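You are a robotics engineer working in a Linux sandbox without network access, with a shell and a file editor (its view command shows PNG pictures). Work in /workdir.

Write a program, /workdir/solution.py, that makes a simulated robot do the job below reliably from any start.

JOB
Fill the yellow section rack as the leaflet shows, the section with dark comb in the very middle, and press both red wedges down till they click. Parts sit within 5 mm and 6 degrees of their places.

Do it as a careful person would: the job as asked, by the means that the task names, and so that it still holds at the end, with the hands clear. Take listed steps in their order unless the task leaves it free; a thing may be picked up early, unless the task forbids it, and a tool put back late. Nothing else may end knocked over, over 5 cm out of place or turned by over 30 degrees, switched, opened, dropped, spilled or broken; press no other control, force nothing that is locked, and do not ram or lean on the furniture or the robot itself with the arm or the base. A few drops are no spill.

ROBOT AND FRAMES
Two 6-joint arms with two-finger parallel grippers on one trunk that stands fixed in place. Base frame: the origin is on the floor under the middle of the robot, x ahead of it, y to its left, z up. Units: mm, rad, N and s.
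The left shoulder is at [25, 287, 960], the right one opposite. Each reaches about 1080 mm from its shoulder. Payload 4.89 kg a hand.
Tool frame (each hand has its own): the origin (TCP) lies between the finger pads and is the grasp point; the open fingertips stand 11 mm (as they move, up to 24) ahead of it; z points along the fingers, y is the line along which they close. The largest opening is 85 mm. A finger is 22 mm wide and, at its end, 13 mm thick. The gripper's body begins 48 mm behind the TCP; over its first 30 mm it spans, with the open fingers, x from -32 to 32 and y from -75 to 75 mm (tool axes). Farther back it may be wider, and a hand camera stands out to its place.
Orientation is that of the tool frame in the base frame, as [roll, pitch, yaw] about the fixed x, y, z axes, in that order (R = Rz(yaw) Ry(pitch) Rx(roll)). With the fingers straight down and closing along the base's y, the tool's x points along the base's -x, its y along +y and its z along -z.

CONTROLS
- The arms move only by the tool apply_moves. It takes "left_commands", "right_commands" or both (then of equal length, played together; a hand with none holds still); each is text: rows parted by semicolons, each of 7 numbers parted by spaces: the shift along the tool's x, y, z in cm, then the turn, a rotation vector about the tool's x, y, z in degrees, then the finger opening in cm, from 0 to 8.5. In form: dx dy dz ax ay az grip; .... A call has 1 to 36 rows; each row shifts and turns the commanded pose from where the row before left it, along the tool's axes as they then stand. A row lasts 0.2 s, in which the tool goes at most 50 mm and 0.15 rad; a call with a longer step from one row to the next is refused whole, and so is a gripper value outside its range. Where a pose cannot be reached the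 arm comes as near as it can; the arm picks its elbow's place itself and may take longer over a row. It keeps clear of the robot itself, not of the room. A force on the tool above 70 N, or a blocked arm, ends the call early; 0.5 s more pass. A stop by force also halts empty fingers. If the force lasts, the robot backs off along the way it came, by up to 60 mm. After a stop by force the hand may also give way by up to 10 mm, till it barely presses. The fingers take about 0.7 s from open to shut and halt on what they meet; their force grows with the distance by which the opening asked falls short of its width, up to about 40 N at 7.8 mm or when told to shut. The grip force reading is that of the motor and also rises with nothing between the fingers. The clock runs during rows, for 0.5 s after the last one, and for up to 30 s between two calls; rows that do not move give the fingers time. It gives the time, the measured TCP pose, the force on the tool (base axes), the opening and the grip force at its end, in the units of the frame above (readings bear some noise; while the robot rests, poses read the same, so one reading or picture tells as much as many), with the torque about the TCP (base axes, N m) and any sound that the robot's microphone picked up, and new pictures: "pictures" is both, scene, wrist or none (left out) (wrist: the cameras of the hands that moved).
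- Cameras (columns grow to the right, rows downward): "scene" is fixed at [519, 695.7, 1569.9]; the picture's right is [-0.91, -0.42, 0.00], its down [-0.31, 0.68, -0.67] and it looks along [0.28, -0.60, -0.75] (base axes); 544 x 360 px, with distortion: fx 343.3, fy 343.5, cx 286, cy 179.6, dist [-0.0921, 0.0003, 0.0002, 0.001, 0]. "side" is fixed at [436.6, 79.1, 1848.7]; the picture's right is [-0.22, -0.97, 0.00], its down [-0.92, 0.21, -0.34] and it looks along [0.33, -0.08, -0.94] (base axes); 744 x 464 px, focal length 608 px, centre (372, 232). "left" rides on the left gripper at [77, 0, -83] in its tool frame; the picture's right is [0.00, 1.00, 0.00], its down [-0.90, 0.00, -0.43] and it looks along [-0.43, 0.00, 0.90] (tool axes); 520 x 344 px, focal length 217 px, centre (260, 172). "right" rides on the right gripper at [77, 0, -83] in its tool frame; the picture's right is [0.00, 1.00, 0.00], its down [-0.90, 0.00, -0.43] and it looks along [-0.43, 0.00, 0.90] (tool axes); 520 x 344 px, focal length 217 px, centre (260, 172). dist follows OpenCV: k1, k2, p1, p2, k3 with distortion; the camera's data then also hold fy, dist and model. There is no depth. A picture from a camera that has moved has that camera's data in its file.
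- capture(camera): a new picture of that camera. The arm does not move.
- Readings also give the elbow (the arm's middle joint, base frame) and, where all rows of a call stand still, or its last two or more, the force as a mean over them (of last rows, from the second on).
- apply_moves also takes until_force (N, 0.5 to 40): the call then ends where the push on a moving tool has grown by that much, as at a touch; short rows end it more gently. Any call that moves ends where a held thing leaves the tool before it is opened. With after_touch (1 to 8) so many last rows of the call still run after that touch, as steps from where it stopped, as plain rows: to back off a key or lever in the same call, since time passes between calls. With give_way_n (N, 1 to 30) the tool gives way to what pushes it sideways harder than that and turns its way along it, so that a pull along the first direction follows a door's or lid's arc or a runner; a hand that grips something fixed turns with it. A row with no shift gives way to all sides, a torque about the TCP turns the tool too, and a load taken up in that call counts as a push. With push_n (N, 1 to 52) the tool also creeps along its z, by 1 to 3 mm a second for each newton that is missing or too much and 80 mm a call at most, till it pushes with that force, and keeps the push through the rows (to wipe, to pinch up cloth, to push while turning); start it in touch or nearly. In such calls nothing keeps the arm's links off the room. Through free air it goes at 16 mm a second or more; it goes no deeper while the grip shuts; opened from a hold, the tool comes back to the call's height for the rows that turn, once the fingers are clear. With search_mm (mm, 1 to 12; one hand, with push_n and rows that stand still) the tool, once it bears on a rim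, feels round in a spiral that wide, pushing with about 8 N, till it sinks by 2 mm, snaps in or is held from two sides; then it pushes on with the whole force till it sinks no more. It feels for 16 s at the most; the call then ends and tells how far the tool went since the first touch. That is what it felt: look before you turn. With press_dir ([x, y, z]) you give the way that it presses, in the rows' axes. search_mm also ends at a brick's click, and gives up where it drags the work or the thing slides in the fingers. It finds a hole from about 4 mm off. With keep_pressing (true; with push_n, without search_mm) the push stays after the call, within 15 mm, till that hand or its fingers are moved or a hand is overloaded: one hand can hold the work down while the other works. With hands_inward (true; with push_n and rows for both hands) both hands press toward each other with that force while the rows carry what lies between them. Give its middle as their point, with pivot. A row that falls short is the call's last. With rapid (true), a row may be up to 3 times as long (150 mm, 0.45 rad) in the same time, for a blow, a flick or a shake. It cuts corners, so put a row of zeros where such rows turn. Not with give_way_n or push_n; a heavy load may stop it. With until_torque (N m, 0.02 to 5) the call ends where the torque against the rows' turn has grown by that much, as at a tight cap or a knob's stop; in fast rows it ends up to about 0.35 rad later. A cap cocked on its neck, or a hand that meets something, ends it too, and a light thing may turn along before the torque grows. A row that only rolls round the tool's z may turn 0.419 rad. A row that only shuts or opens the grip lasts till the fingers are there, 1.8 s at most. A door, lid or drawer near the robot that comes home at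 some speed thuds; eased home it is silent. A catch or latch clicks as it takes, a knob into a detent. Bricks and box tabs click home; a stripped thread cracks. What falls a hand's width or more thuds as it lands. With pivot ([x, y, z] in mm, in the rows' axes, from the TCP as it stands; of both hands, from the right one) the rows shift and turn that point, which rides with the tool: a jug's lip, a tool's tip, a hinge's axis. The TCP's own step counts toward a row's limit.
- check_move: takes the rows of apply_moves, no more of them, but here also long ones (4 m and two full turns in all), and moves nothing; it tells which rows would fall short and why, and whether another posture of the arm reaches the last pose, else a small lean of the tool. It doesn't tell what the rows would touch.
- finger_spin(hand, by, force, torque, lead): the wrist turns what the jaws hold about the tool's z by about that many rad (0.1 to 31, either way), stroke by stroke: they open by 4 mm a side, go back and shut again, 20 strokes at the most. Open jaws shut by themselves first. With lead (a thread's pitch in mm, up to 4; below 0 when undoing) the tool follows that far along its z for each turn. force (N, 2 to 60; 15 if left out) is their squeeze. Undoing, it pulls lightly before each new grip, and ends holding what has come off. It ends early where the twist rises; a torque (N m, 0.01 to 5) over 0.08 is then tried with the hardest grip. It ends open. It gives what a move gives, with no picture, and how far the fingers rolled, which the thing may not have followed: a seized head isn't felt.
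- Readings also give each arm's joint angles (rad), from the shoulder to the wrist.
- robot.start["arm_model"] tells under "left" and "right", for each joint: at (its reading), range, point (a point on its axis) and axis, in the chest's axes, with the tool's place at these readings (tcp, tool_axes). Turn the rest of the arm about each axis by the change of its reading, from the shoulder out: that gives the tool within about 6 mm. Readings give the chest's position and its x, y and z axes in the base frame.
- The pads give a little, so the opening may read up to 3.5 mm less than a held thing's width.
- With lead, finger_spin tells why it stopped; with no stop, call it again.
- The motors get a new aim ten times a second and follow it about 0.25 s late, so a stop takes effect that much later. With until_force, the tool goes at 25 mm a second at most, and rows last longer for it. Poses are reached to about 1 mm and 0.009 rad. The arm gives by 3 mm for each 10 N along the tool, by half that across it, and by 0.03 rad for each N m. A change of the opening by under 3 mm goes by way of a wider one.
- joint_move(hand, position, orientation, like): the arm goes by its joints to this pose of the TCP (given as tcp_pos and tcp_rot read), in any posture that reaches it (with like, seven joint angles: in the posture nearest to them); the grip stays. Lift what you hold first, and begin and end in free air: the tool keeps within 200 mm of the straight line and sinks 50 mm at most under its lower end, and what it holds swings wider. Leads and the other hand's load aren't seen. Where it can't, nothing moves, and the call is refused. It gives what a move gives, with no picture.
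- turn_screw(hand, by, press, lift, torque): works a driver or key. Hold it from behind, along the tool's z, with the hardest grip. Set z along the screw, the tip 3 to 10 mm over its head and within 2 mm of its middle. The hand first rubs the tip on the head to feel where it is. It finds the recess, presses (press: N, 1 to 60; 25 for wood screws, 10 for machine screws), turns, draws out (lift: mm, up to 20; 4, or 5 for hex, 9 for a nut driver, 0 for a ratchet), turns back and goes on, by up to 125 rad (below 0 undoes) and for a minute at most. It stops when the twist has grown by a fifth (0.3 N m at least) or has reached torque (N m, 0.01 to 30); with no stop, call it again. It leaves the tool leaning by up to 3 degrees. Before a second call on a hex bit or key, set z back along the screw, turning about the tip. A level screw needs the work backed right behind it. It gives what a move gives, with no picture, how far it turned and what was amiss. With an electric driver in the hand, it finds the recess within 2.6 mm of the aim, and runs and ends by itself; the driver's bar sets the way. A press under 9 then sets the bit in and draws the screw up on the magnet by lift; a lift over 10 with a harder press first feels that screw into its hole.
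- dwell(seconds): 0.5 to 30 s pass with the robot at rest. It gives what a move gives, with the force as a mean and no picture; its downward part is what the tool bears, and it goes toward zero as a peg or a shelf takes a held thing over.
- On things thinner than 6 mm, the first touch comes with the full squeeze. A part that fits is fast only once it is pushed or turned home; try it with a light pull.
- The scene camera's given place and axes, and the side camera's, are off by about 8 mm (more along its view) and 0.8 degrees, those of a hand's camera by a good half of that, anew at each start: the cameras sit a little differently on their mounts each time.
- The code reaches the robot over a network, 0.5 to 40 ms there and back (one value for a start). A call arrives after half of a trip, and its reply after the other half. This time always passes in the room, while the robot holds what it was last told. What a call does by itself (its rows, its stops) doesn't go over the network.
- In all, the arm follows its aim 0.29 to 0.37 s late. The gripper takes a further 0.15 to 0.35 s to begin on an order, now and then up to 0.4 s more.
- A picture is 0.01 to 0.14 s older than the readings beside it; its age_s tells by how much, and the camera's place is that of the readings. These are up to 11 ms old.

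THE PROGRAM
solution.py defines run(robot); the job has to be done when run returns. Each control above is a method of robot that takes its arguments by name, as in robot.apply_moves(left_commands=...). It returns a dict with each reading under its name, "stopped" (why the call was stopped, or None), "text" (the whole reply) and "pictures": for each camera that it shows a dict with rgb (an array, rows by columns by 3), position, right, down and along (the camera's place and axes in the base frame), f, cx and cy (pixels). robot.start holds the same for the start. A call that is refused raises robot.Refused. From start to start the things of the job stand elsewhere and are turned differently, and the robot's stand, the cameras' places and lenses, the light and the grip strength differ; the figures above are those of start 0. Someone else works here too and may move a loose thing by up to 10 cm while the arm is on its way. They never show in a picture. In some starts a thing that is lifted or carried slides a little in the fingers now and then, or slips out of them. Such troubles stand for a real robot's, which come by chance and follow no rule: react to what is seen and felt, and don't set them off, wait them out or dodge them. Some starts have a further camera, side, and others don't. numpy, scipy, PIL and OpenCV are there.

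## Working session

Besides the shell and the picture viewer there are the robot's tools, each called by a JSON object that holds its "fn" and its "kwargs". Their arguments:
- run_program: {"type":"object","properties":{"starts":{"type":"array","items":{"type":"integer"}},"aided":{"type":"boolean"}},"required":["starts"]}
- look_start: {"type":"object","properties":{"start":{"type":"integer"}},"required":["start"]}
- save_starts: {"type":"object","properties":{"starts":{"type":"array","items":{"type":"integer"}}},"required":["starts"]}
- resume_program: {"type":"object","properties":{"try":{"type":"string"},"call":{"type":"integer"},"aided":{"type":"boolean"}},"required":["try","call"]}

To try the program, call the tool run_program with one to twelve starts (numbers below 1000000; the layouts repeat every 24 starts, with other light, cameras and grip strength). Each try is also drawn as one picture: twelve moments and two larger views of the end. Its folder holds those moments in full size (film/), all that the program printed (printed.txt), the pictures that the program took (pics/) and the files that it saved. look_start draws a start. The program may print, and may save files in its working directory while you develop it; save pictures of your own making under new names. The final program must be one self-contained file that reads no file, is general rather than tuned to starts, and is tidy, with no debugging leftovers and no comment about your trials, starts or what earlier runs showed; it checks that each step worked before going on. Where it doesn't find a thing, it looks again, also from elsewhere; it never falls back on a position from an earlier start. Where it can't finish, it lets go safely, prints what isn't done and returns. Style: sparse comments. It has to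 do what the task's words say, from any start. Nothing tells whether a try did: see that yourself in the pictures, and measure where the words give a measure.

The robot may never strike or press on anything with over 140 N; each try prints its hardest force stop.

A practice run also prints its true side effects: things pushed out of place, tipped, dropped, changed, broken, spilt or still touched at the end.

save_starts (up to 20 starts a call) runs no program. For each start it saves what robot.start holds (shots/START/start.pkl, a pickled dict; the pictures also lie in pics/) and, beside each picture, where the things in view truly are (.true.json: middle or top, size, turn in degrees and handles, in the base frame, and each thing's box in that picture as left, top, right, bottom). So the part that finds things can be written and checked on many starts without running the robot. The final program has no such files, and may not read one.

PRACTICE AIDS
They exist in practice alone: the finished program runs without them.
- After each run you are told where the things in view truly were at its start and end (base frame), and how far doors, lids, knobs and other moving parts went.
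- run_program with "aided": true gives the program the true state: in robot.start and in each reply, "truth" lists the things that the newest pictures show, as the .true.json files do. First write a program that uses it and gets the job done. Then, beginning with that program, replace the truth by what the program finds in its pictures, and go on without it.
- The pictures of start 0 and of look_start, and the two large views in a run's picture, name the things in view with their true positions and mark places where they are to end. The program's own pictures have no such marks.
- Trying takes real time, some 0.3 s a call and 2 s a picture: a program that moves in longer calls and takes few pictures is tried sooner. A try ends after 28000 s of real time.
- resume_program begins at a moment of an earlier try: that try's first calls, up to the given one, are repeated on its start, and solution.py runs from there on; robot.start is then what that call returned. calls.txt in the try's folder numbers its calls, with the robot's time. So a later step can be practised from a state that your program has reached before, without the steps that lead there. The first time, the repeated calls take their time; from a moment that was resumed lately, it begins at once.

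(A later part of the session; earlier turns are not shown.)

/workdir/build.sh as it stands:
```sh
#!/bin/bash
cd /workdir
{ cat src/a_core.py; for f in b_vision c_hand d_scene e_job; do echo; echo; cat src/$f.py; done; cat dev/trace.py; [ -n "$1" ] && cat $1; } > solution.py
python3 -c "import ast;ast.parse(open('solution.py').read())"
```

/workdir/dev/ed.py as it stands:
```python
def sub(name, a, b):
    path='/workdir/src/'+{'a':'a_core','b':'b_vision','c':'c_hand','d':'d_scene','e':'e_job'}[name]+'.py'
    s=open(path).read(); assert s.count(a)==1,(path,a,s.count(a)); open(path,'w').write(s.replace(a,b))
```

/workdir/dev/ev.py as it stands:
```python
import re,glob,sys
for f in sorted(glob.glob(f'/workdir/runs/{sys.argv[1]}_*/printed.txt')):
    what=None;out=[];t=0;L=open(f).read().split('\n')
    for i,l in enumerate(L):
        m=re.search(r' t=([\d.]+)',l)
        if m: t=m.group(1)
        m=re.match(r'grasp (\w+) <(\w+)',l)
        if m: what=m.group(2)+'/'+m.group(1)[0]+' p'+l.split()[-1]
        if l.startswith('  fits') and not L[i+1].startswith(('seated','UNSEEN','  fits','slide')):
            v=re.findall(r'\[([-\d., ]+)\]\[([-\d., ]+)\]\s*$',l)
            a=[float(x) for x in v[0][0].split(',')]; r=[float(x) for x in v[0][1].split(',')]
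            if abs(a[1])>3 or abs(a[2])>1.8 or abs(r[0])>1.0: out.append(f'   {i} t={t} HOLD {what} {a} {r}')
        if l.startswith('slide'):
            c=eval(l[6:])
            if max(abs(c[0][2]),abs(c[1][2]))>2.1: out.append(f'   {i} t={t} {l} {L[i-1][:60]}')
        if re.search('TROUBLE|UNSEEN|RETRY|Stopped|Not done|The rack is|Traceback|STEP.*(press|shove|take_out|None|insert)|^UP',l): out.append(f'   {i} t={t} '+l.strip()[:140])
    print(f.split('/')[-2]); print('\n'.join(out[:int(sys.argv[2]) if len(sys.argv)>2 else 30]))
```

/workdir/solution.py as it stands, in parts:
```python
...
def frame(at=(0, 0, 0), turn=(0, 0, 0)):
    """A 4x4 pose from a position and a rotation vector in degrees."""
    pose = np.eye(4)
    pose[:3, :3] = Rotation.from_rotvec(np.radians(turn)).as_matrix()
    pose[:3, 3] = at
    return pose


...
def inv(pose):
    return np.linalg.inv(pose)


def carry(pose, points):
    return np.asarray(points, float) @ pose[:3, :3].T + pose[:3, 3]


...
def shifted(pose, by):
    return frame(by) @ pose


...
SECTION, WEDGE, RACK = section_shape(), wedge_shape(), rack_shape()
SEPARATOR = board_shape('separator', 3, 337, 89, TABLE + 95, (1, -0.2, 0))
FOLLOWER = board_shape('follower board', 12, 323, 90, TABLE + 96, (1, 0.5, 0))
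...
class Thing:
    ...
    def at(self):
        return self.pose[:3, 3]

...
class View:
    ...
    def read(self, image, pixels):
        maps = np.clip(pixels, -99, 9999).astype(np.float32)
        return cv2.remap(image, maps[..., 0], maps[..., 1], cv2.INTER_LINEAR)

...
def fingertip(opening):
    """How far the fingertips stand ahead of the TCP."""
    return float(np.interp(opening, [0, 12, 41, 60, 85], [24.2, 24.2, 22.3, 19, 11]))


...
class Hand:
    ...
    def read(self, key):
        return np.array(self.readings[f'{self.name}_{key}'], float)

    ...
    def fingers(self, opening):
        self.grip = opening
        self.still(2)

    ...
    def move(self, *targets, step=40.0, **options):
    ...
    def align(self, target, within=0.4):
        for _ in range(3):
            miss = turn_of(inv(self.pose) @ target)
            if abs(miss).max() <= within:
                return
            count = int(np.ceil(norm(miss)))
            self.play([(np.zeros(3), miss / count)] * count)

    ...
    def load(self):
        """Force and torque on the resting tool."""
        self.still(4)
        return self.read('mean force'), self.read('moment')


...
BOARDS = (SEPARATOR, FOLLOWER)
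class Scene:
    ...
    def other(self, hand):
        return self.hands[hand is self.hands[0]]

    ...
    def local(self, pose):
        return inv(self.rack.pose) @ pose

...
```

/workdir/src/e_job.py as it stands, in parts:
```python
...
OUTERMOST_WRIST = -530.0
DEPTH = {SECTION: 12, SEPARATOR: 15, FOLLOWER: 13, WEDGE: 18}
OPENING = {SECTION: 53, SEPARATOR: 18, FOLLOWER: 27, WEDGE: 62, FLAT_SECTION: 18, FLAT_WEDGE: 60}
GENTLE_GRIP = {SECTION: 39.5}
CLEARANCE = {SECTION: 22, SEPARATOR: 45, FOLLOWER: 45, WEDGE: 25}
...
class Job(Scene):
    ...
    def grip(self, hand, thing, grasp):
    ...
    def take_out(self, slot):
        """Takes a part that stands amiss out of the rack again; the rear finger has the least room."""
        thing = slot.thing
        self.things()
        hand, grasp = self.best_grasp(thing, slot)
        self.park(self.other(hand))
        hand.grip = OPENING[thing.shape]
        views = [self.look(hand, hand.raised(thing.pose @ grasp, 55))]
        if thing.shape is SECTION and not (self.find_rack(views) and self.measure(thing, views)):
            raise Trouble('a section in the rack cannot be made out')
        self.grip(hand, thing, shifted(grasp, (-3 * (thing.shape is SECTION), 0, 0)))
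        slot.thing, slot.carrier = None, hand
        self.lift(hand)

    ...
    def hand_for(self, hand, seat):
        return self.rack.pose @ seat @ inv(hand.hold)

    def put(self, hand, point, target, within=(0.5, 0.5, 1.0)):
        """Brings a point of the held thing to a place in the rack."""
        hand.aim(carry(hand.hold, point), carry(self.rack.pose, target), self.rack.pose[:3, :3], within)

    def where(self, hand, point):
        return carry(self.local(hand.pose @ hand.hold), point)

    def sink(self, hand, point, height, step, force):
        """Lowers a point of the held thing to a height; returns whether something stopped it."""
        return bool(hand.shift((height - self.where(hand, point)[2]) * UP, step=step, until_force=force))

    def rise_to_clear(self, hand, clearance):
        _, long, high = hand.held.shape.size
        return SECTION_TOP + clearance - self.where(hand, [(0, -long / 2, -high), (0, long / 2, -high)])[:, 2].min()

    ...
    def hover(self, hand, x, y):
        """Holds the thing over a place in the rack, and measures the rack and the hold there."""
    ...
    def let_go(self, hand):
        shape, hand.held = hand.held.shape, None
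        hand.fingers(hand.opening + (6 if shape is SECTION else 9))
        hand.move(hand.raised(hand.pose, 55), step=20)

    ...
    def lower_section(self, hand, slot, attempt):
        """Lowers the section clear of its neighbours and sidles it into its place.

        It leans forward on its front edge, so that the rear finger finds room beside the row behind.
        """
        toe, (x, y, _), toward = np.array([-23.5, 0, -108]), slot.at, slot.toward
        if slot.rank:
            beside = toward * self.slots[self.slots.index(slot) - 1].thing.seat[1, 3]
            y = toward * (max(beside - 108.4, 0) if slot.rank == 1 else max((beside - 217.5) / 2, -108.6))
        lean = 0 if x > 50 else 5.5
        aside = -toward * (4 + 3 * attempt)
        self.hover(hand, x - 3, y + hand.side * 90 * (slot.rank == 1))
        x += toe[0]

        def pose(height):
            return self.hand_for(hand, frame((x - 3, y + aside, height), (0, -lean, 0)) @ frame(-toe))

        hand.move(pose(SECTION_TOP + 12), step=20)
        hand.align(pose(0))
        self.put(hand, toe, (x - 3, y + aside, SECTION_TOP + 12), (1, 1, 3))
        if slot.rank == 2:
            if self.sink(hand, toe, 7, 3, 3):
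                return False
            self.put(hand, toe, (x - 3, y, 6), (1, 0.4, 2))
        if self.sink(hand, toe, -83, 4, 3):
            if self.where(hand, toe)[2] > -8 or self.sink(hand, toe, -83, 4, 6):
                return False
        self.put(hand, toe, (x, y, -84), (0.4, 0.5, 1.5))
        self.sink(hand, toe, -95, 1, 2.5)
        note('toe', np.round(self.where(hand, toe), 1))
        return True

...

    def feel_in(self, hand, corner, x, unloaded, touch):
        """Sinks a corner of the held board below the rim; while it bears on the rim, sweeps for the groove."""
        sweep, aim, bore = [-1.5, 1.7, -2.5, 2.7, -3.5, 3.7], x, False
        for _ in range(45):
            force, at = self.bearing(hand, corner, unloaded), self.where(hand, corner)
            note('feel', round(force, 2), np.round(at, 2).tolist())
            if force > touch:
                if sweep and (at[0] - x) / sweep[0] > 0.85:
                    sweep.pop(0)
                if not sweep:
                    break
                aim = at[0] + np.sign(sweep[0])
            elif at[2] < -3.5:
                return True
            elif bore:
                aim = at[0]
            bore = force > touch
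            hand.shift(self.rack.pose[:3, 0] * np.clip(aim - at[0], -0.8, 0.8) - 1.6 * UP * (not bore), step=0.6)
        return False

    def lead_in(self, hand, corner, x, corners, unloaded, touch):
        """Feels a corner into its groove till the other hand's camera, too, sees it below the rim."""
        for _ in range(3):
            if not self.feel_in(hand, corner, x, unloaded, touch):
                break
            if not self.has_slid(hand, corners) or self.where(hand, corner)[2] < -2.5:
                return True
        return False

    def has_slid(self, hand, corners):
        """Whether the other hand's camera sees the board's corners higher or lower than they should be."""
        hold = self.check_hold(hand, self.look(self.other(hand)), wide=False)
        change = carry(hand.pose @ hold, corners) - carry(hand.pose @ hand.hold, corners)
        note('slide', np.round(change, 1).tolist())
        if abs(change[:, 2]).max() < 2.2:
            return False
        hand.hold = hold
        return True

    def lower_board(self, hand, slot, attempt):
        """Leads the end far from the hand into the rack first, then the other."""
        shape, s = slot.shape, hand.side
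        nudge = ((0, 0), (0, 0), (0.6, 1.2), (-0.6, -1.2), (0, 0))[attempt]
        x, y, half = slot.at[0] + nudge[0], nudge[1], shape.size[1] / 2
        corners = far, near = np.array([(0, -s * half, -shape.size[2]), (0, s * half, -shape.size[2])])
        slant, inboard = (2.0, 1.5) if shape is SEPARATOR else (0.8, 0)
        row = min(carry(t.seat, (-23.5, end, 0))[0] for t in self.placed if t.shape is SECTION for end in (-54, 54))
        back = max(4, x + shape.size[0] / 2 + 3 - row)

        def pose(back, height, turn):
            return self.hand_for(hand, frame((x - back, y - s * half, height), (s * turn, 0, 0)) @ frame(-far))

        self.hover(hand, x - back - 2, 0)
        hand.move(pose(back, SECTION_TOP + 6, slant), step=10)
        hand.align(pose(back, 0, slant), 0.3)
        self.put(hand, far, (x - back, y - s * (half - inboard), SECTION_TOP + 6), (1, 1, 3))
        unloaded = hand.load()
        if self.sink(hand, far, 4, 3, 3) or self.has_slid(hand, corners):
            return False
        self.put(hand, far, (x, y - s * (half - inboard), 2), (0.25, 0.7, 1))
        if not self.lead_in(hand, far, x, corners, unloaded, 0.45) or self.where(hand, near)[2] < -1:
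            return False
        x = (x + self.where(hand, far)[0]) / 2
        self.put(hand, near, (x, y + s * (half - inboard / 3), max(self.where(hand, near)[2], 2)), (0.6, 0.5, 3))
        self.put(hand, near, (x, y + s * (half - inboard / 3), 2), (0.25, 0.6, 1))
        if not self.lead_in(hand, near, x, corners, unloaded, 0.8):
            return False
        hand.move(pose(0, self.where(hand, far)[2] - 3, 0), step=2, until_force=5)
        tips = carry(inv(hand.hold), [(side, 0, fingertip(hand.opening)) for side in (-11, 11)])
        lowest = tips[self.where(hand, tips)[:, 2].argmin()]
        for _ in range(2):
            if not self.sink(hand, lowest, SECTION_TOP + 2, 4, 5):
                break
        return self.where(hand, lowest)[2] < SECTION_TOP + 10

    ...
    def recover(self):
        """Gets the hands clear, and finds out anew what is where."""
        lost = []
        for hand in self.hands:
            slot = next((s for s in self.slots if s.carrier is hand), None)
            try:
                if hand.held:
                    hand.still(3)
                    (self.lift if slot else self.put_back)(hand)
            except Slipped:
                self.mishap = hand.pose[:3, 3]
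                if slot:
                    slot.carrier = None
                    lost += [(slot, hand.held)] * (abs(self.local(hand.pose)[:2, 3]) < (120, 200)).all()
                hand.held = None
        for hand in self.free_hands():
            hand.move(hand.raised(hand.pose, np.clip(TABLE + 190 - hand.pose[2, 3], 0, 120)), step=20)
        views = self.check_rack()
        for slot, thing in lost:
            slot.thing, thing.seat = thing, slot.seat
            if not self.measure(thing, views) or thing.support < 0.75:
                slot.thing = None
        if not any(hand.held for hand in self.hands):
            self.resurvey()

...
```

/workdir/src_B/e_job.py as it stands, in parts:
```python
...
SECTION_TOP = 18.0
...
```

{"fn": "run_program", "kwargs": {"starts": [3,8,11,14]}}

```text
start 3: the program crashed; ended at 542 s after 330 calls; force stops 0; side effects: none; picture: runs/020_start3/film.png
truly, at the start (base frame, mm): section rack middle [721.0, 8.0, 789.0], turned -89.0 degrees; new section middle [659.0, 282.0, 794.0], turned -96.0 degrees; new section middle [750.0, 278.0, 794.0], turned -88.0 degrees; new section middle [845.0, 329.0, 794.0], turned -94.0 degrees; new section middle [964.0, 288.0, 794.0], turned -125.0 degrees; bait section middle [665.0, -388.0, 794.0], turned -70.0 degrees; new section middle [661.0, -241.0, 794.0], turned -81.0 degrees; new section middle [764.0, -279.0, 794.0], turned -91.0 degrees; new section middle [840.0, -273.0, 794.0], turned -95.0 degrees; new section middle [926.0, -259.0, 794.0], turned -71.0 degrees; slotted separator middle [924.0, 39.0, 790.0], turned -101.0 degrees; slotted separator middle [958.0, 33.0, 790.0], turned -101.0 degrees; follower board middle [887.0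, 46.0, 791.0], turned -101.0 degrees; wedge middle [688.0, 466.0, 794.0], turned -118.0 degrees; wedge middle [737.0, 440.0, 794.0], turned -118.0 degrees; wedge block middle [712.0, 453.0, 765.0], turned -118.0 degrees
truly, at the end (base frame, mm): section rack middle [721.0, 8.0, 789.0], turned -89.0 degrees; new section middle [785.0, 118.0, 802.0], turned -89.0 degrees; new section middle [787.0, 10.0, 802.0], turned -89.0 degrees; new section middle [734.0, 117.0, 802.0], turned -89.0 degrees; new section middle [681.0, 116.0, 802.0], turned -89.0 degrees; bait section middle [736.0, 7.0, 802.0], turned -89.0 degrees; new section middle [789.0, -99.0, 802.0], turned -89.0 degrees; new section middle [737.0, -101.0, 802.0], turned -89.0 degrees; new section middle [811.0, -237.0, 794.0], turned -94.0 degrees; new section middle [926.0, -259.0, 794.0], turned -71.0 degrees; slotted separator middle [761.0, 9.0, 793.0], turned -89.0 degrees; slotted separator middle [708.0, 6.0, 793.0], turned -89.0 degrees; follower board middle [887.0, 46.0, 791.0], turned -101.0 degrees; wedge middle [688.0, 466.0, 794.0], turned -118.0 degrees; wedge middle [737.0, 440.0, 794.0], turned -118.0 degrees; wedge block middle [712.0, 453.0, 765.0], turned -118.0 degrees

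   [322 r t=529.5 n=4  p=[839.3, -274.3, 878.1] r=[0.02, 0.02, 85.29] F=[-0.1, 0.1, 0.1] M=[-0.03, 0.01, -0.01] w=53.2 g=0.1  ]
   [323 r t=530.4 n=1  p=[840.7, -272.8, 878.3] r=[0.02, 0.02, 85.29] F=[0.5, 0.7, -0.1] M=[0.02, -0.03, -0.04] w=53.2 g=0.0  ]
   [324 r t=532.4 n=7 5 p=[839.7, -273.9, 858.2] r=[0.07, 0.07, 85.29] F=[-0.1, -0.7, -0.4] M=[0.0, -0.01, 0.01] w=53.2 g=0.1  ]
   [325 r t=533.9 n=2  p=[839.7, -273.8, 858.3] r=[0.07, 0.07, 85.29] F=[-0.7, 0.0, 0.7] M=[0.01, -0.04, 0.0] w=42.8 g=10.7  ]
   [326 r t=534.8 n=1  p=[839.7, -273.8, 858.3] r=[0.07, 0.07, 85.29] F=[0.8, 0.0, 0.1] M=[-0.03, 0.0, -0.02] w=42.8 g=10.8  ]
   [327 r t=536.7 n=6  p=[839.6, -273.1, 881.4] r=[0.07, 0.07, 85.29] F=[-0.5, 0.7, -0.5] M=[-0.01, -0.02, 0.05] w=42.8 g=11.1  ]
   [328 r t=538.8 n=7  p=[839.5, -273.9, 989.6] r=[0.07, 0.07, 85.29] F=[-0.4, -0.1, -0.8] M=[0.0, -0.02, 0.0] w=42.8 g=10.5  ]
   [329 r t=540.9 n=11  p=[732.4, -146.8, 993.1] r=[-0.25, -0.07, 89.13] F=[0.4, 0.4, -0.2] M=[0.0, 0.02, -0.02] w=39.3 g=0.0 stopped in row 8 (right hand): the held thing left the tool; the commanded pose is now the measured  {'heard': 'thud'}]
TROUBLE the section left the fingers
   [330 r t=542.1 n=3  p=[732.2, -146.8, 994.8] r=[-0.43, -0.07, 89.13] F=[-0.2, -1.3, -0.4] M=[-0.03, 0.01, -0.01] w=39.3 g=0.1  ]
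Traceback (most recent call last):
  File "solution.py", line 1432, in recover
    hand.still(3)
    ~~~~~~~~~~^^^
  File "solution.py", line 470, in still
    return self.play([(np.zeros(3), np.zeros(3))] * rows)
           ~~~~~~~~~^^^^^^^^^^^^^^^^^^^^^^^^^^^^^^^^^^^^^
  File "solution.py", line 464, in play
    raise Slipped(f'the {self.held.shape.name} left the fingers')
<run_path>.Slipped: the section left the fingers

During handling of the above exception, another exception occurred:

Traceback (most recent call last):
  File "solution.py", line 1501, in run
    job.work()
    ~~~~~~~~^^
  File "solution.py", line 1456, in work
    self.recover()
    ~~~~~~~~~~~~^^
  File "solution.py", line 1438, in recover
    lost += [(slot, hand.held)] * (abs(self.local(hand.pose)[:2, 3]) < (120, 200)).all()
            ~~~~~~~~~~~~~~~~~~~~^~~~~~~~~~~~~~~~~~~~~~~~~~~~~~~~~~~~~~~~~~~~~~~~~~~~~~~~
TypeError: can't multiply sequence by non-int of type 'numpy.bool'

start 8: the program crashed; ended at 104 s after 47 calls; force stops 0; side effects: rack section1 is still touched; picture: runs/020_start8/film.png
truly, at the start (base frame, mm): section rack middle [722.0, 18.0, 789.0], turned -87.0 degrees; new section middle [650.0, 327.0, 794.0], turned -94.0 degrees; new section middle [739.0, 322.0, 794.0], turned -106.0 degrees; new section middle [835.0, 308.0, 794.0], turned -101.0 degrees; new section middle [922.0, 338.0, 794.0], turned -86.0 degrees; bait section middle [804.0, -381.0, 794.0], turned -113.0 degrees; new section middle [675.0, -270.0, 794.0], turned -84.0 degrees; new section middle [745.0, -250.0, 794.0], turned -89.0 degrees; new section middle [811.0, -241.0, 794.0], turned -88.0 degrees; new section middle [928.0, -209.0, 794.0], turned -114.0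 degrees; slotted separator middle [940.0, 41.0, 790.0], turned -77.0 degrees; slotted separator middle [974.0, 49.0, 790.0], turned -77.0 degrees; follower board middle [903.0, 33.0, 791.0], turned -77.0 degrees; wedge middle [703.0, 449.0, 794.0], turned -88.0 degrees; wedge middle [759.0, 451.0, 794.0], turned -88.0 degrees
truly, at the end (base frame, mm): section rack middle [722.0, 18.0, 789.0], turned -87.0 degrees; new section middle [779.0, 130.0, 802.0], turned -88.0 degrees; new section middle [739.0, 322.0, 794.0], turned -106.0 degrees; new section middle [835.0, 308.0, 794.0], turned -101.0 degrees; new section middle [922.0, 338.0, 794.0], turned -86.0 degrees; bait section middle [804.0, -381.0, 794.0], turned -113.0 degrees; new section middle [675.0, -270.0, 794.0], turned -84.0 degrees; new section middle [745.0, -250.0, 794.0], turned -89.0 degrees; new section middle [811.0, -241.0, 794.0], turned -88.0 degrees; new section middle [928.0, -209.0, 794.0], turned -114.0 degrees; slotted separator middle [940.0, 41.0, 790.0], turned -77.0 degrees; slotted separator middle [974.0, 49.0, 790.0], turned -77.0 degrees; follower board middle [903.0, 33.0, 791.0], turned -77.0 degrees; wedge middle [703.0, 449.0, 794.0], turned -88.0 degrees; wedge middle [759.0, 451.0, 794.0], turned -88.0 degrees; board rest middle [939.0, 41.0, 753.0], turned -77.0 degrees
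 g=0.0  ]
   [39 l t=86.1 n=2  p=[649.5, 327.4, 857.6] r=[0.21, 0.06, -93.6] F=[0.1, -1.1, 0.8] M=[0.0, 0.03, -0.01] w=42.8 g=11.8  ]
   [40 l t=87.0 n=1  p=[649.5, 327.4, 857.6] r=[0.21, 0.06, -93.6] F=[-0.2, -1.2, -0.8] M=[-0.02, 0.03, 0.01] w=42.8 g=12.0  ]
   [41 l t=88.9 n=6  p=[650.0, 327.7, 882.3] r=[0.21, 0.06, -93.6] F=[0.7, 0.2, 0.1] M=[0.01, -0.01, -0.01] w=42.8 g=12.0  ]
   [42 l t=91.3 n=8  p=[649.0, 328.6, 986.8] r=[0.21, 0.06, -93.6] F=[-0.4, -0.5, -1.0] M=[-0.02, 0.01, -0.02] w=42.8 g=12.4  ]
   [43 l t=94.2 n=11  p=[778.8, 129.3, 988.8] r=[-0.07, 0.07, -87.3] F=[-1.0, -0.6, -0.5] M=[0.01, 0.01, -0.01] w=42.8 g=12.1  ]
   [44 picture 17 left]
confirm 1 <rack [722.4, 18.2, 838.0][0.0, 0.0, 2.93] sup=0.93/219>
  fits [(0.99)] 129 [-0.0, -0.2, -3.0][-0.21, -0.06, 0.02]
   [45 l t=95.6 n=2  p=[779.5, 126.5, 989.2] r=[0.39, -0.19, -86.78] F=[0.3, 0.7, -0.5] M=[0.04, 0.05, 0.01] w=42.8 g=12.4  ]
   [46 l t=102.2 n=29 3 p=[779.4, 127.0, 878.4] r=[0.34, -0.15, -86.78] F=[-0.1, 0.1, 1.5] M=[-0.02, 0.02, 0.03] w=39.5 g=0.1 stopped in row 29 (left hand): the force on the tool changed by as much as was asked; the commanded  ]
TROUBLE the section left the fingers
   [47 l t=103.6 n=3  p=[779.4, 127.0, 878.5] r=[0.35, -0.24, -86.78] F=[-0.6, 0.7, 1.2] M=[-0.03, 0.04, -0.02] w=39.5 g=0.1  ]
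Traceback (most recent call last):
  File "solution.py", line 1432, in recover
    hand.still(3)
    ~~~~~~~~~~^^^
  File "solution.py", line 470, in still
    return self.play([(np.zeros(3), np.zeros(3))] * rows)
           ~~~~~~~~~^^^^^^^^^^^^^^^^^^^^^^^^^^^^^^^^^^^^^
  File "solution.py", line 464, in play
    raise Slipped(f'the {self.held.shape.name} left the fingers')
<run_path>.Slipped: the section left the fingers

During handling of the above exception, another exception occurred:

Traceback (most recent call last):
  File "solution.py", line 1501, in run
    job.work()
    ~~~~~~~~^^
  File "solution.py", line 1456, in work
    self.recover()
    ~~~~~~~~~~~~^^
  File "solution.py", line 1438, in recover
    lost += [(slot, hand.held)] * (abs(self.local(hand.pose)[:2, 3]) < (120, 200)).all()
            ~~~~~~~~~~~~~~~~~~~~^~~~~~~~~~~~~~~~~~~~~~~~~~~~~~~~~~~~~~~~~~~~~~~~~~~~~~~~
TypeError: can't multiply sequence by non-int of type 'numpy.bool'

start 11: the program ran to its end; ended at 855 s after 537 calls; force stops 0; side effects: none; picture: runs/020_start11/film.png
truly, at the start (base frame, mm): section rack middle [710.0, 3.0, 789.0], turned -89.0 degrees; new section middle [662.0, 288.0, 794.0], turned -89.0 degrees; new section middle [749.0, 277.0, 794.0], turned -81.0 degrees; new section middle [846.0, 309.0, 794.0], turned -87.0 degrees; new section middle [948.0, 317.0, 794.0], turned -87.0 degrees; bait section middle [745.0, -415.0, 794.0], turned -63.0 degrees; new section middle [629.0, -246.0, 794.0], turned -88.0 degrees; new section middle [728.0, -260.0, 794.0], turned -87.0 degrees; new section middle [815.0, -265.0, 794.0], turned -78.0 degrees; new section middle [905.0, -311.0, 794.0], turned -106.0 degrees; slotted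 separator middle [940.0, 20.0, 790.0], turned -100.0 degrees; slotted separator middle [975.0, 14.0, 790.0], turned -100.0 degrees; follower board middle [903.0, 27.0, 791.0], turned -100.0 degrees; wedge middle [702.0, 456.0, 794.0], turned -118.0 degrees; wedge middle [751.0, 430.0, 794.0], turned -118.0 degrees; wedge block middle [727.0, 443.0, 765.0], turned -118.0 degrees
truly, at the end (base frame, mm): section rack middle [706.0, 3.0, 789.0], turned -90.0 degrees; new section middle [771.0, 112.0, 802.0], turned -90.0 degrees; new section middle [771.0, 4.0, 802.0], turned -90.0 degrees; new section middle [719.0, 111.0, 802.0], turned -90.0 degrees; new section middle [666.0, 112.0, 802.0], turned -90.0 degrees; bait section middle [719.0, 3.0, 802.0], turned -90.0 degrees; new section middle [772.0, -106.0, 802.0], turned -90.0 degrees; new section middle [720.0, -106.0, 802.0], turned -90.0 degrees; new section middle [667.0, 4.0, 802.0], turned -90.0 degrees; new section middle [667.0, -105.0, 802.0], turned -90.0 degrees; slotted separator middle [745.0, 3.0, 793.0], turned -90.0 degrees; slotted separator middle [693.0, 4.0, 793.0], turned -90.0 degrees; follower board middle [636.0, 2.0, 793.0], turned -90.0 degrees; wedge middle [623.0, 88.0, 816.0], turned -90.0 degrees; wedge middle [623.0, -82.0, 816.0], turned -90.0 degrees; wedge block middle [727.0, 443.0, 765.0], turned -118.0 degrees

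start 14: the program ran to its end; ended at 696 s after 426 calls; force stops 0; side effects: none; picture: runs/020_start14/film.png
truly, at the start (base frame, mm): section rack middle [719.0, 12.0, 789.0], turned -86.0 degrees; new section middle [666.0, 281.0, 794.0], turned -83.0 degrees; new section middle [738.0, 297.0, 794.0], turned -87.0 degrees; new section middle [824.0, 294.0, 794.0], turned -91.0 degrees; new section middle [944.0, 315.0, 794.0], turned -99.0 degrees; bait section middle [735.0, -388.0, 794.0], turned -107.0 degrees; new section middle [651.0, -265.0, 794.0], turned -84.0 degrees; new section middle [743.0, -243.0, 794.0], turned -96.0 degrees; new section middle [839.0, -299.0, 794.0], turned -78.0 degrees; new section middle [915.0, -256.0, 794.0], turned -94.0 degrees; slotted separator middle [909.0, 9.0, 790.0], turned -93.0 degrees; slotted separator middle [944.0, 7.0, 790.0], turned -93.0 degrees; follower board middle [872.0, 11.0, 791.0], turned -93.0 degrees; wedge middle [700.0, 436.0, 794.0], turned -117.0 degrees; wedge middle [750.0, 411.0, 794.0], turned -117.0 degrees; wedge block middle [725.0, 424.0, 765.0], turned -117.0 degrees
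truly, at the end (base frame, mm): section rack middle [718.0, 12.0, 789.0], turned -86.0 degrees; new section middle [775.0, 126.0, 802.0], turned -86.0 degrees; new section middle [784.0, 18.0, 802.0], turned -86.0 degrees; new section middle [724.0, 121.0, 802.0], turned -86.0 degrees; new section middle [671.0, 118.0, 802.0], turned -86.0 degrees; bait section middle [732.0, 12.0, 802.0], turned -86.0 degrees; new section middle [791.0, -91.0, 802.0], turned -86.0 degrees; new section middle [739.0, -96.0, 802.0], turned -86.0 degrees; new section middle [679.0, 10.0, 802.0], turned -86.0 degrees; new section middle [686.0, -99.0, 802.0], turned -86.0 degrees; slotted separator middle [757.0, 13.0, 793.0], turned -86.0 degrees; slotted separator middle [705.0, 10.0, 793.0], turned -86.0 degrees; follower board middle [648.0, 5.0, 793.0], turned -86.0 degrees; wedge middle [629.0, 91.0, 816.0], turned -86.0 degrees; wedge middle [641.0, -78.0, 816.0], turned -86.0 degrees; wedge block middle [725.0, 424.0, 765.0], turned -117.0 degrees
```

```bash
cd /workdir; python3 dev/ev.py 020; grep -h -A1 "n=2 .*w=4[0-9]" runs/020_start3/printed.txt | head -4 | cut -c1-200
```

```text
020_start11
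   164 t=207.9 HOLD separator/r p25.0 [0.1, 0.4, -4.5] [-2.63, -0.05, 0.01]
   226 t=261.2 slide [[0.0, -2.7, -5.0], [0.0, -2.2, 4.4]]   fits [(0.66), (0.54), (0.66), (0.36), (0.67), (0.34), (0.3
   415 t=467.6 slide [[0.0, -2.0, -5.6], [-0.0, -1.6, 3.2]]   fits [(0.71), (0.32), (0.71), (0.31), (0.69), (0.2), (0.37
   447 t=493.5 slide [[0.0, -3.1, -6.0], [0.0, -2.2, 5.2]]   fits [(0.71), (0.53), (0.72), (0.33), (0.72), (0.25), (0.3
   467 t=509.2 slide [[0.0, -1.7, -3.1], [-0.0, -1.1, 3.1]]   fits [(0.68), (0.46), (0.68), (0.37), (0.3), (0.34), (0.27
   468 t=509.2 RETRY separator after row 2
   582 t=627.3 HOLD section/r p0.0 [-1.1, -0.3, -2.8] [-0.02, -0.37, -0.01]
   727 t=782.3 HOLD wedge/l p0.0 [0.8, 0.3, -7.7] [-0.18, -0.32, 0.13]
   761 t=821.3 HOLD wedge/l p0.0 [1.0, -0.2, -7.4] [0.3, -0.33, -0.04]
   813 t=855.3 The rack is filled and both wedges have clicked.
020_start14
   569 t=629.0 HOLD wedge/l p0.0 [0.7, 0.2, -4.7] [-0.12, -0.3, 0.16]
   644 t=695.9 The rack is filled and both wedges have clicked.
020_start3
   193 t=225.0 slide [[-0.0, 0.9, 2.7], [-0.0, 0.7, -1.4]]   fits [(0.84)] 287 [0.0, -0.3, 0.7][0.69, -0.0, 0.0]
   409 t=453.4 slide [[-0.0, 0.9, 2.2], [-0.0, 0.8, -1.2]]   fits [(0.77), (0.76), (0.77), (0.44), (0.2), (0.31), (0.19
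   458 t=504.6 HOLD section/l p8.0 [-0.2, 0.3, -0.3] [-2.4, 0.08, -0.5]
   485 t=540.9 TROUBLE the section left the fingers
   487 t=542.1 Traceback (most recent call last):
   500 t=542.1 Traceback (most recent call last):
020_start8
   71 t=94.2 HOLD section/l p0.0 [-0.0, -0.2, -3.0] [-0.21, -0.06, 0.02]
   74 t=102.2 TROUBLE the section left the fingers
   76 t=103.6 Traceback (most recent call last):
   89 t=103.6 Traceback (most recent call last):
   [35 l t=76.6 n=2  p=[659.2, 281.8, 857.7] r=[-0.43, 0.1, -95.89] F=[0.1, 0.0, 0.4] M=[0.0, 0.01, -0.02] w=42.7 g=11.0  ]
   [36 l t=77.5 n=1  p=[659.2, 281.8, 857.7] r=[-0.43, 0.1, -95.89] F=[0.4, -0.2, -0.2] M=[0.03, 0.01, 0.0] w=42.7 g=11.0  ]
--
   [41 l t=85.7 n=2  p=[782.4, 116.1, 985.7] r=[0.02, 0.16, -88.78] F=[-0.2, -1.6, -0.4] M=[0.04, 0.03, 0.01] w=42.7 g=10.4  ]
```

```bash
cd /workdir; cat > dev/feel.sh <<'E'
#!/bin/bash
for f in runs/$1*/printed.txt; do echo == $f; grep -E "^(feel|slide|RETRY|STEP (sep|foll))" $f | awk '{ if ($1=="feel") {gsub(/[\[\],]/,""); printf "%.1f@%.1f/%.1f/%.1f ", $2,$3,$4,$5} else print "\n" $0 }' | grep -v '^$' | cut -c1-900 | head -${2:-40}; done
E
chmod +x dev/feel.sh; dev/feel.sh 020_start11; dev/feel.sh 020_start3 20
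```

```text
== runs/020_start11/printed.txt
STEP separator after row 1 missing fetch 1
slide [[-0.0, 0.1, 0.1], [-0.0, 0.1, -0.4]]
-0.3@39.1/166.5/2.2 -0.1@39.1/166.4/0.1 -0.2@38.4/166.6/-1.1 0.0@38.5/167.8/-2.2 -0.1@39.3/167.5/-4.6 
slide [[-0.0, 0.4, 0.5], [-0.0, 0.4, -0.3]]
-0.1@39.2/-168.3/2.3 0.3@39.6/-167.2/0.3 1.0@38.4/-168.1/-0.7 0.7@37.4/-168.7/-0.8 1.2@37.5/-169.1/-1.8 0.3@38.7/-168.2/-2.1 1.1@38.3/-167.9/-3.3 0.5@39.2/-168.2/-3.5 1.1@38.8/-168.2/-4.8 0.0@39.8/-167.4/-5.6 
slide [[0.0, -2.7, -5.0], [0.0, -2.2, 4.4]]
0.0@39.8/-169.6/-1.2 -0.1@40.1/-169.8/-3.3 -0.1@39.2/-169.3/-5.2 
slide [[0.0, -0.1, -0.0], [-0.0, -0.1, 0.4]]
STEP separator after row 2 missing fetch 1
slide [[0.0, 0.1, -1.2], [0.0, 0.1, -0.5]]
-0.2@-13.5/166.6/3.0 -0.2@-13.5/166.9/0.6 -0.3@-13.3/166.7/-1.4 -0.1@-13.2/166.8/-2.6 -0.2@-14.3/167.0/-3.7 
slide [[-0.0, 0.3, -0.6], [-0.0, 0.3, -0.6]]
-0.0@-14.1/-167.4/1.9 0.1@-14.1/-168.2/0.8 0.6@-14.3/-168.5/0.0 1.3@-14.2/-168.5/-2.2 0.5@-14.8/-168.4/-2.1 1.3@-14.8/-168.3/-3.0 1.5@-15.6/-169.1/-3.4 0.8@-15.3/-169.2/-3.7 
slide [[0.0, -2.0, -5.6], [-0.0, -1.6, 3.2]]
0.5@-15.3/-170.6/-0.4 1.2@-14.9/-170.1/-1.3 1.1@-14.9/-170.1/-1.3 1.1@-14.9/-169.9/-1.5 0.5@-15.7/-169.6/-1.5 1.4@-15.5/-169.8/-2.3 1.2@-15.5/-169.8/-2.3 0.7@-15.2/-169.7/-2.7 1.2@-15.1/-169.5/-3.9 0.1@-14.7/-169.2/-5.2 
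slide [[0.0, -3.1, -6.0], [0.0, -2.2, 5.2]]
0.2@-14.7/-171.5/0.1 -0.0@-12.6/-172.0/-1.8 0.4@-12.9/-171.8/-2.7 1.1@-13.6/-171.7/-3.6 0.8@-13.6/-171.7/-3.7 0.0@-15.0/-171.7/-4.0 
slide [[0.0, -1.7, -3.1], [-0.0, -1.1, 3.1]]
RETRY separator after row 2
slide [[-0.0, -0.3, -0.7], [0.0, -0.2, -0.2]]
-0.1@-14.1/167.5/1.7 -0.0@-13.0/168.1/-0.7 -0.1@-13.1/168.0/-1.7 -0.0@-13.3/168.5/-3.9 
slide [[-0.0, -0.2, -0.6], [-0.0, -0.1, -0.5]]
-0.0@-14.4/-168.6/1.6 0.1@-12.0/-168.8/0.7 0.0@-13.1/-168.7/-1.4 0.2@-13.1/-168.5/-2.4 0.2@-13.1/-169.4/-5.1 
slide [[-0.0, -0.2, -1.6], [0.0, -0.2, 0.7]]
STEP follower board after row 3 missing fetch 1
slide [[-0.0, -0.3, -0.5], [0.0, -0.2, 0.6]]
-0.1@-70.5/161.7/1.6 0.0@-69.3/162.4/-0.1 0.0@-70.5/161.7/-1.4 0.1@-70.5/161.6/-3.0 0.1@-69.5/162.1/-4.8 
slide [[-0.0, 0.1, -0.5], [0.0, 0.1, 0.4]]
0.0@-69.5/-161.9/2.3 -0.1@-69.5/-162.5/0.4 0.0@-69.5/-162.9/-0.6 0.0@-70.6/-162.4/-2.5 0.1@-70.4/-162.3/-3.2 -0.3@-69.3/-161.5/-6.1 
slide [[-0.0, -0.4, -1.1], [-0.0, -0.3, 0.1]]
== runs/020_start3/printed.txt
STEP separator after row 1 missing fetch 1
slide [[0.0, -0.2, -0.2], [0.0, -0.2, -0.2]]
-0.1@39.1/167.1/2.6 0.1@39.2/167.2/0.9 1.4@39.7/167.2/0.7 1.4@39.7/167.3/0.6 1.7@38.8/166.4/-0.4 1.2@37.3/165.7/-1.2 0.1@37.5/166.0/-3.4 0.1@37.3/166.0/-5.5 
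slide [[-0.0, 0.9, 2.7], [-0.0, 0.7, -1.4]]
-0.2@37.9/-168.2/1.8 0.0@37.8/-168.2/0.8 0.0@38.2/-169.0/-2.3 -0.4@38.1/-169.0/-2.6 -0.0@38.7/-168.8/-4.9 
slide [[0.0, -0.3, -0.9], [0.0, -0.3, -0.2]]
STEP separator after row 2 missing fetch 1
slide [[-0.0, 0.2, 0.3], [-0.0, 0.2, 0.3]]
0.0@-13.4/167.5/1.6 0.1@-14.2/167.4/0.4 0.6@-14.0/166.9/0.5 0.7@-14.0/166.8/0.3 0.6@-14.9/167.6/0.7 0.4@-14.1/167.3/0.5 1.6@-14.1/167.5/0.2 1.5@-14.1/167.6/0.1 1.0@-12.6/167.8/-0.0 0.9@-12.6/167.8/-0.0 1.2@-11.6/168.2/-0.3 1.4@-11.6/168.2/-0.5 1.0@-12.8/167.7/-0.6 1.7@-13.3/167.4/-0.8 1.5@-13.3/167.2/-1.2 1.0@-14.3/167.5/-1.3 1.0@-15.1/167.1/-1.3 0.1@-16.8/167.2/-0.9 -0.1@-16.6/167.8/-2.3 0.1@-17.1/167.3/-3.6 
slide [[-0.0, 0.9, 2.2], [-0.0, 0.8, -1.2]]
0.1@-15.6/-167.6/1.8 -0.0@-14.6/-167.4/-0.1 -0.1@-15.3/-167.6/-1.0 -0.0@-15.5/-167.5/-2.4 -0.0@-15.4/-168.0/-3.4 0.1@-15.2/-168.1/-4.5 
slide [[-0.0, 1.1, 2.1], [-0.0, 1.0, -1.3]]
```

```bash
cd /workdir/dev; python3 - <<'E'
from ed import sub
sub('e', '''                if slot:
                    slot.carrier = None
                    lost += [(slot, hand.held)] * (abs(self.local(hand.pose)[:2, 3]) < (120, 200)).all()
                hand.held = None
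''', '''                if slot and (abs(self.local(hand.pose)[:2, 3]) < (120, 200)).all():
                    lost.append((slot, hand.held))
                if slot:
                    slot.carrier = None
                hand.held = None
''')
sub('e', "DEPTH = {SECTION: 12, SEPARATOR: 15, FOLLOWER: 13, WEDGE: 18}", "DEPTH = {SECTION: 24, SEPARATOR: 21, FOLLOWER: 21, WEDGE: 20}")
sub('e', "GENTLE_GRIP = {SECTION: 39.5}", "GENTLE_GRIP = {SECTION: 38}")
sub('e', '''        self.grip(hand, thing, shifted(grasp, (-3 * (thing.shape is SECTION), 0, 0)))
''', '''        floor = SECTION_TOP + 3 if thing.shape in BOARDS else 6
        rise = max(floor - carry(thing.seat @ grasp, (0, 0, fingertip(thing.shape.grip_width)))[2], 0)
        self.grip(hand, thing, shifted(grasp, (-3 * (thing.shape is SECTION), 0, rise)))
''')
sub('e', '''    def rise_to_clear(''', '''    def lowest_tip(self, hand):
        """The lowest corner of the fingertips, in the held thing's frame."""
        half, tip = hand.opening / 2 + 13, fingertip(hand.opening)
        corners = carry(inv(hand.hold), [(x, y, tip) for x in (-11, 11) for y in (-half, half)])
        return corners[self.where(hand, corners)[:, 2].argmin()]

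    def rise_to_clear(''')
sub('e', '''        tips = carry(inv(hand.hold), [(side, 0, fingertip(hand.opening)) for side in (-11, 11)])
        lowest = tips[self.where(hand, tips)[:, 2].argmin()]
''', '''        lowest = self.lowest_tip(hand)
''')
sub('e', "lean = 0 if x > 50 else 5.5", "lean = 0 if x > 50 else 4")
sub('e', '''        if self.sink(hand, toe, -83, 4, 3):
            if self.where(hand, toe)[2] > -8 or self.sink(hand, toe, -83, 4, 6):
                return False
        self.put(hand, toe, (x, y, -84), (0.4, 0.5, 1.5))
        self.sink(hand, toe, -95, 1, 2.5)
''', '''        low = max(self.where(hand, toe)[2] - self.where(hand, self.lowest_tip(hand))[2] + 1.5, -95)
        near = max(low + 4, -84)
        if self.sink(hand, toe, near, 4, 3):
            if self.where(hand, toe)[2] > -8 or self.sink(hand, toe, near, 4, 6):
                return False
        self.put(hand, toe, (x, y, near), (0.4, 0.5, 1.5))
        self.sink(hand, toe, low, 1, 2.5)
''')
sub('e', '''        hand.fingers(hand.opening + (6 if shape is SECTION else 9))
''', '''        hand.fingers(hand.opening + (4 if shape is SECTION else 9))
''')
sub('e', '''    def feel_in(self, hand, corner, x, unloaded, touch):''', '''    def feel_in(self, hand, corner, x, unloaded):''')
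sub('e', '''            if force > touch:
                if sweep''', '''            bears = force > (0.33 if bore else 0.45)
            if bears:
                if sweep''')
sub('e', "bore = force > touch\n", "bore = bears\n")
sub('e', '''    def lead_in(self, hand, corner, x, corners, unloaded, touch):
        """Feels a corner into its groove till the other hand's camera, too, sees it below the rim."""
        for _ in range(3):
            if not self.feel_in(hand, corner, x, unloaded, touch):
                break
            if not self.has_slid(hand, corners) or self.where(hand, corner)[2] < -2.5:
                return True
        return False
''', '''    def lead_in(self, hand, corner, x, y, slant, unloaded):
        """Feels a corner into its groove till the other hand's camera, too, sees it below the rim."""
        self.put(hand, corner, (x, y, 2), (0.3, 0.6, 1))
        for _ in range(3):
            if not self.feel_in(hand, corner, x, unloaded):
                break
            if not self.has_slid(hand):
                return True
            now_x, _, height = self.where(hand, corner)
            hand.move(self.hand_for(hand, frame((now_x, y, height), slant) @ frame(-corner)), step=1, until_force=5)
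            if height < -3:
                return True
        return False
''')
sub('e', '''    def has_slid(self, hand, corners):
        """Whether the other hand's camera sees the board's corners higher or lower than they should be."""
''', '''    def has_slid(self, hand):
        """Whether the other hand's camera sees the board's corners higher or lower than they should be."""
        _, long, high = hand.held.shape.size
        corners = [(0, -long / 2, -high), (0, long / 2, -high)]
''')
s=open('../src/e_job.py').read()
a=s.index("    def lower_board("); b=s.index("        lowest = self.lowest_tip(hand)")
s=s[:a]+'''    def lower_board(self, hand, slot, attempt):
        """Leads the end far from the hand into the rack first, then the other."""
        shape, s = slot.shape, hand.side
        nudge = ((0, 0), (0, 0), (0.6, 1.2), (-0.6, -1.2), (0, 0))[attempt]
        x, y, half = slot.at[0] + nudge[0], nudge[1], shape.size[1] / 2
        far, near = np.array([(0, -s * half, -shape.size[2]), (0, s * half, -shape.size[2])])
        slant, inboard = ((s * 2.0, 0, 0), 1.5) if shape is SEPARATOR else ((s * 0.8, 0, 0), 0)
        far_y, near_y = y - s * (half - inboard), y + s * (half - inboard / 3)
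        row = min(carry(t.seat, (-23.5, end, 0))[0] for t in self.placed if t.shape is SECTION for end in (-54, 54))
        ahead = min(x - 4, row - shape.size[0] / 2 - 3)
        self.hover(hand, ahead - 2, 0)
        start = self.hand_for(hand, frame((ahead, far_y, SECTION_TOP + 6), slant) @ frame(-far))
        hand.move(start, step=10)
        hand.align(start, 0.3)
        self.put(hand, far, (ahead, far_y, SECTION_TOP + 6), (1, 1, 3))
        unloaded = hand.load()
        if self.sink(hand, far, 4, 3, 3) or self.has_slid(hand):
            return False
        if not self.lead_in(hand, far, x, far_y, slant, unloaded):
            return False
        x = (x + self.where(hand, far)[0]) / 2
        self.put(hand, near, (x, near_y, max(self.where(hand, near)[2], 2)), (0.6, 0.6, 3))
        if not self.lead_in(hand, near, x, near_y, slant, unloaded):
            return False
        level = frame((x, y, self.where(hand, far)[2] - 3 + shape.size[2]))
        hand.move(self.hand_for(hand, level), step=2, until_force=5)
'''+s[b:]
open('../src/e_job.py','w').write(s)
E
cd ..; ./build.sh; python3 -m pyflakes solution.py 2>&1 | head
```

```text
python3.13: No module named pyflakes
```

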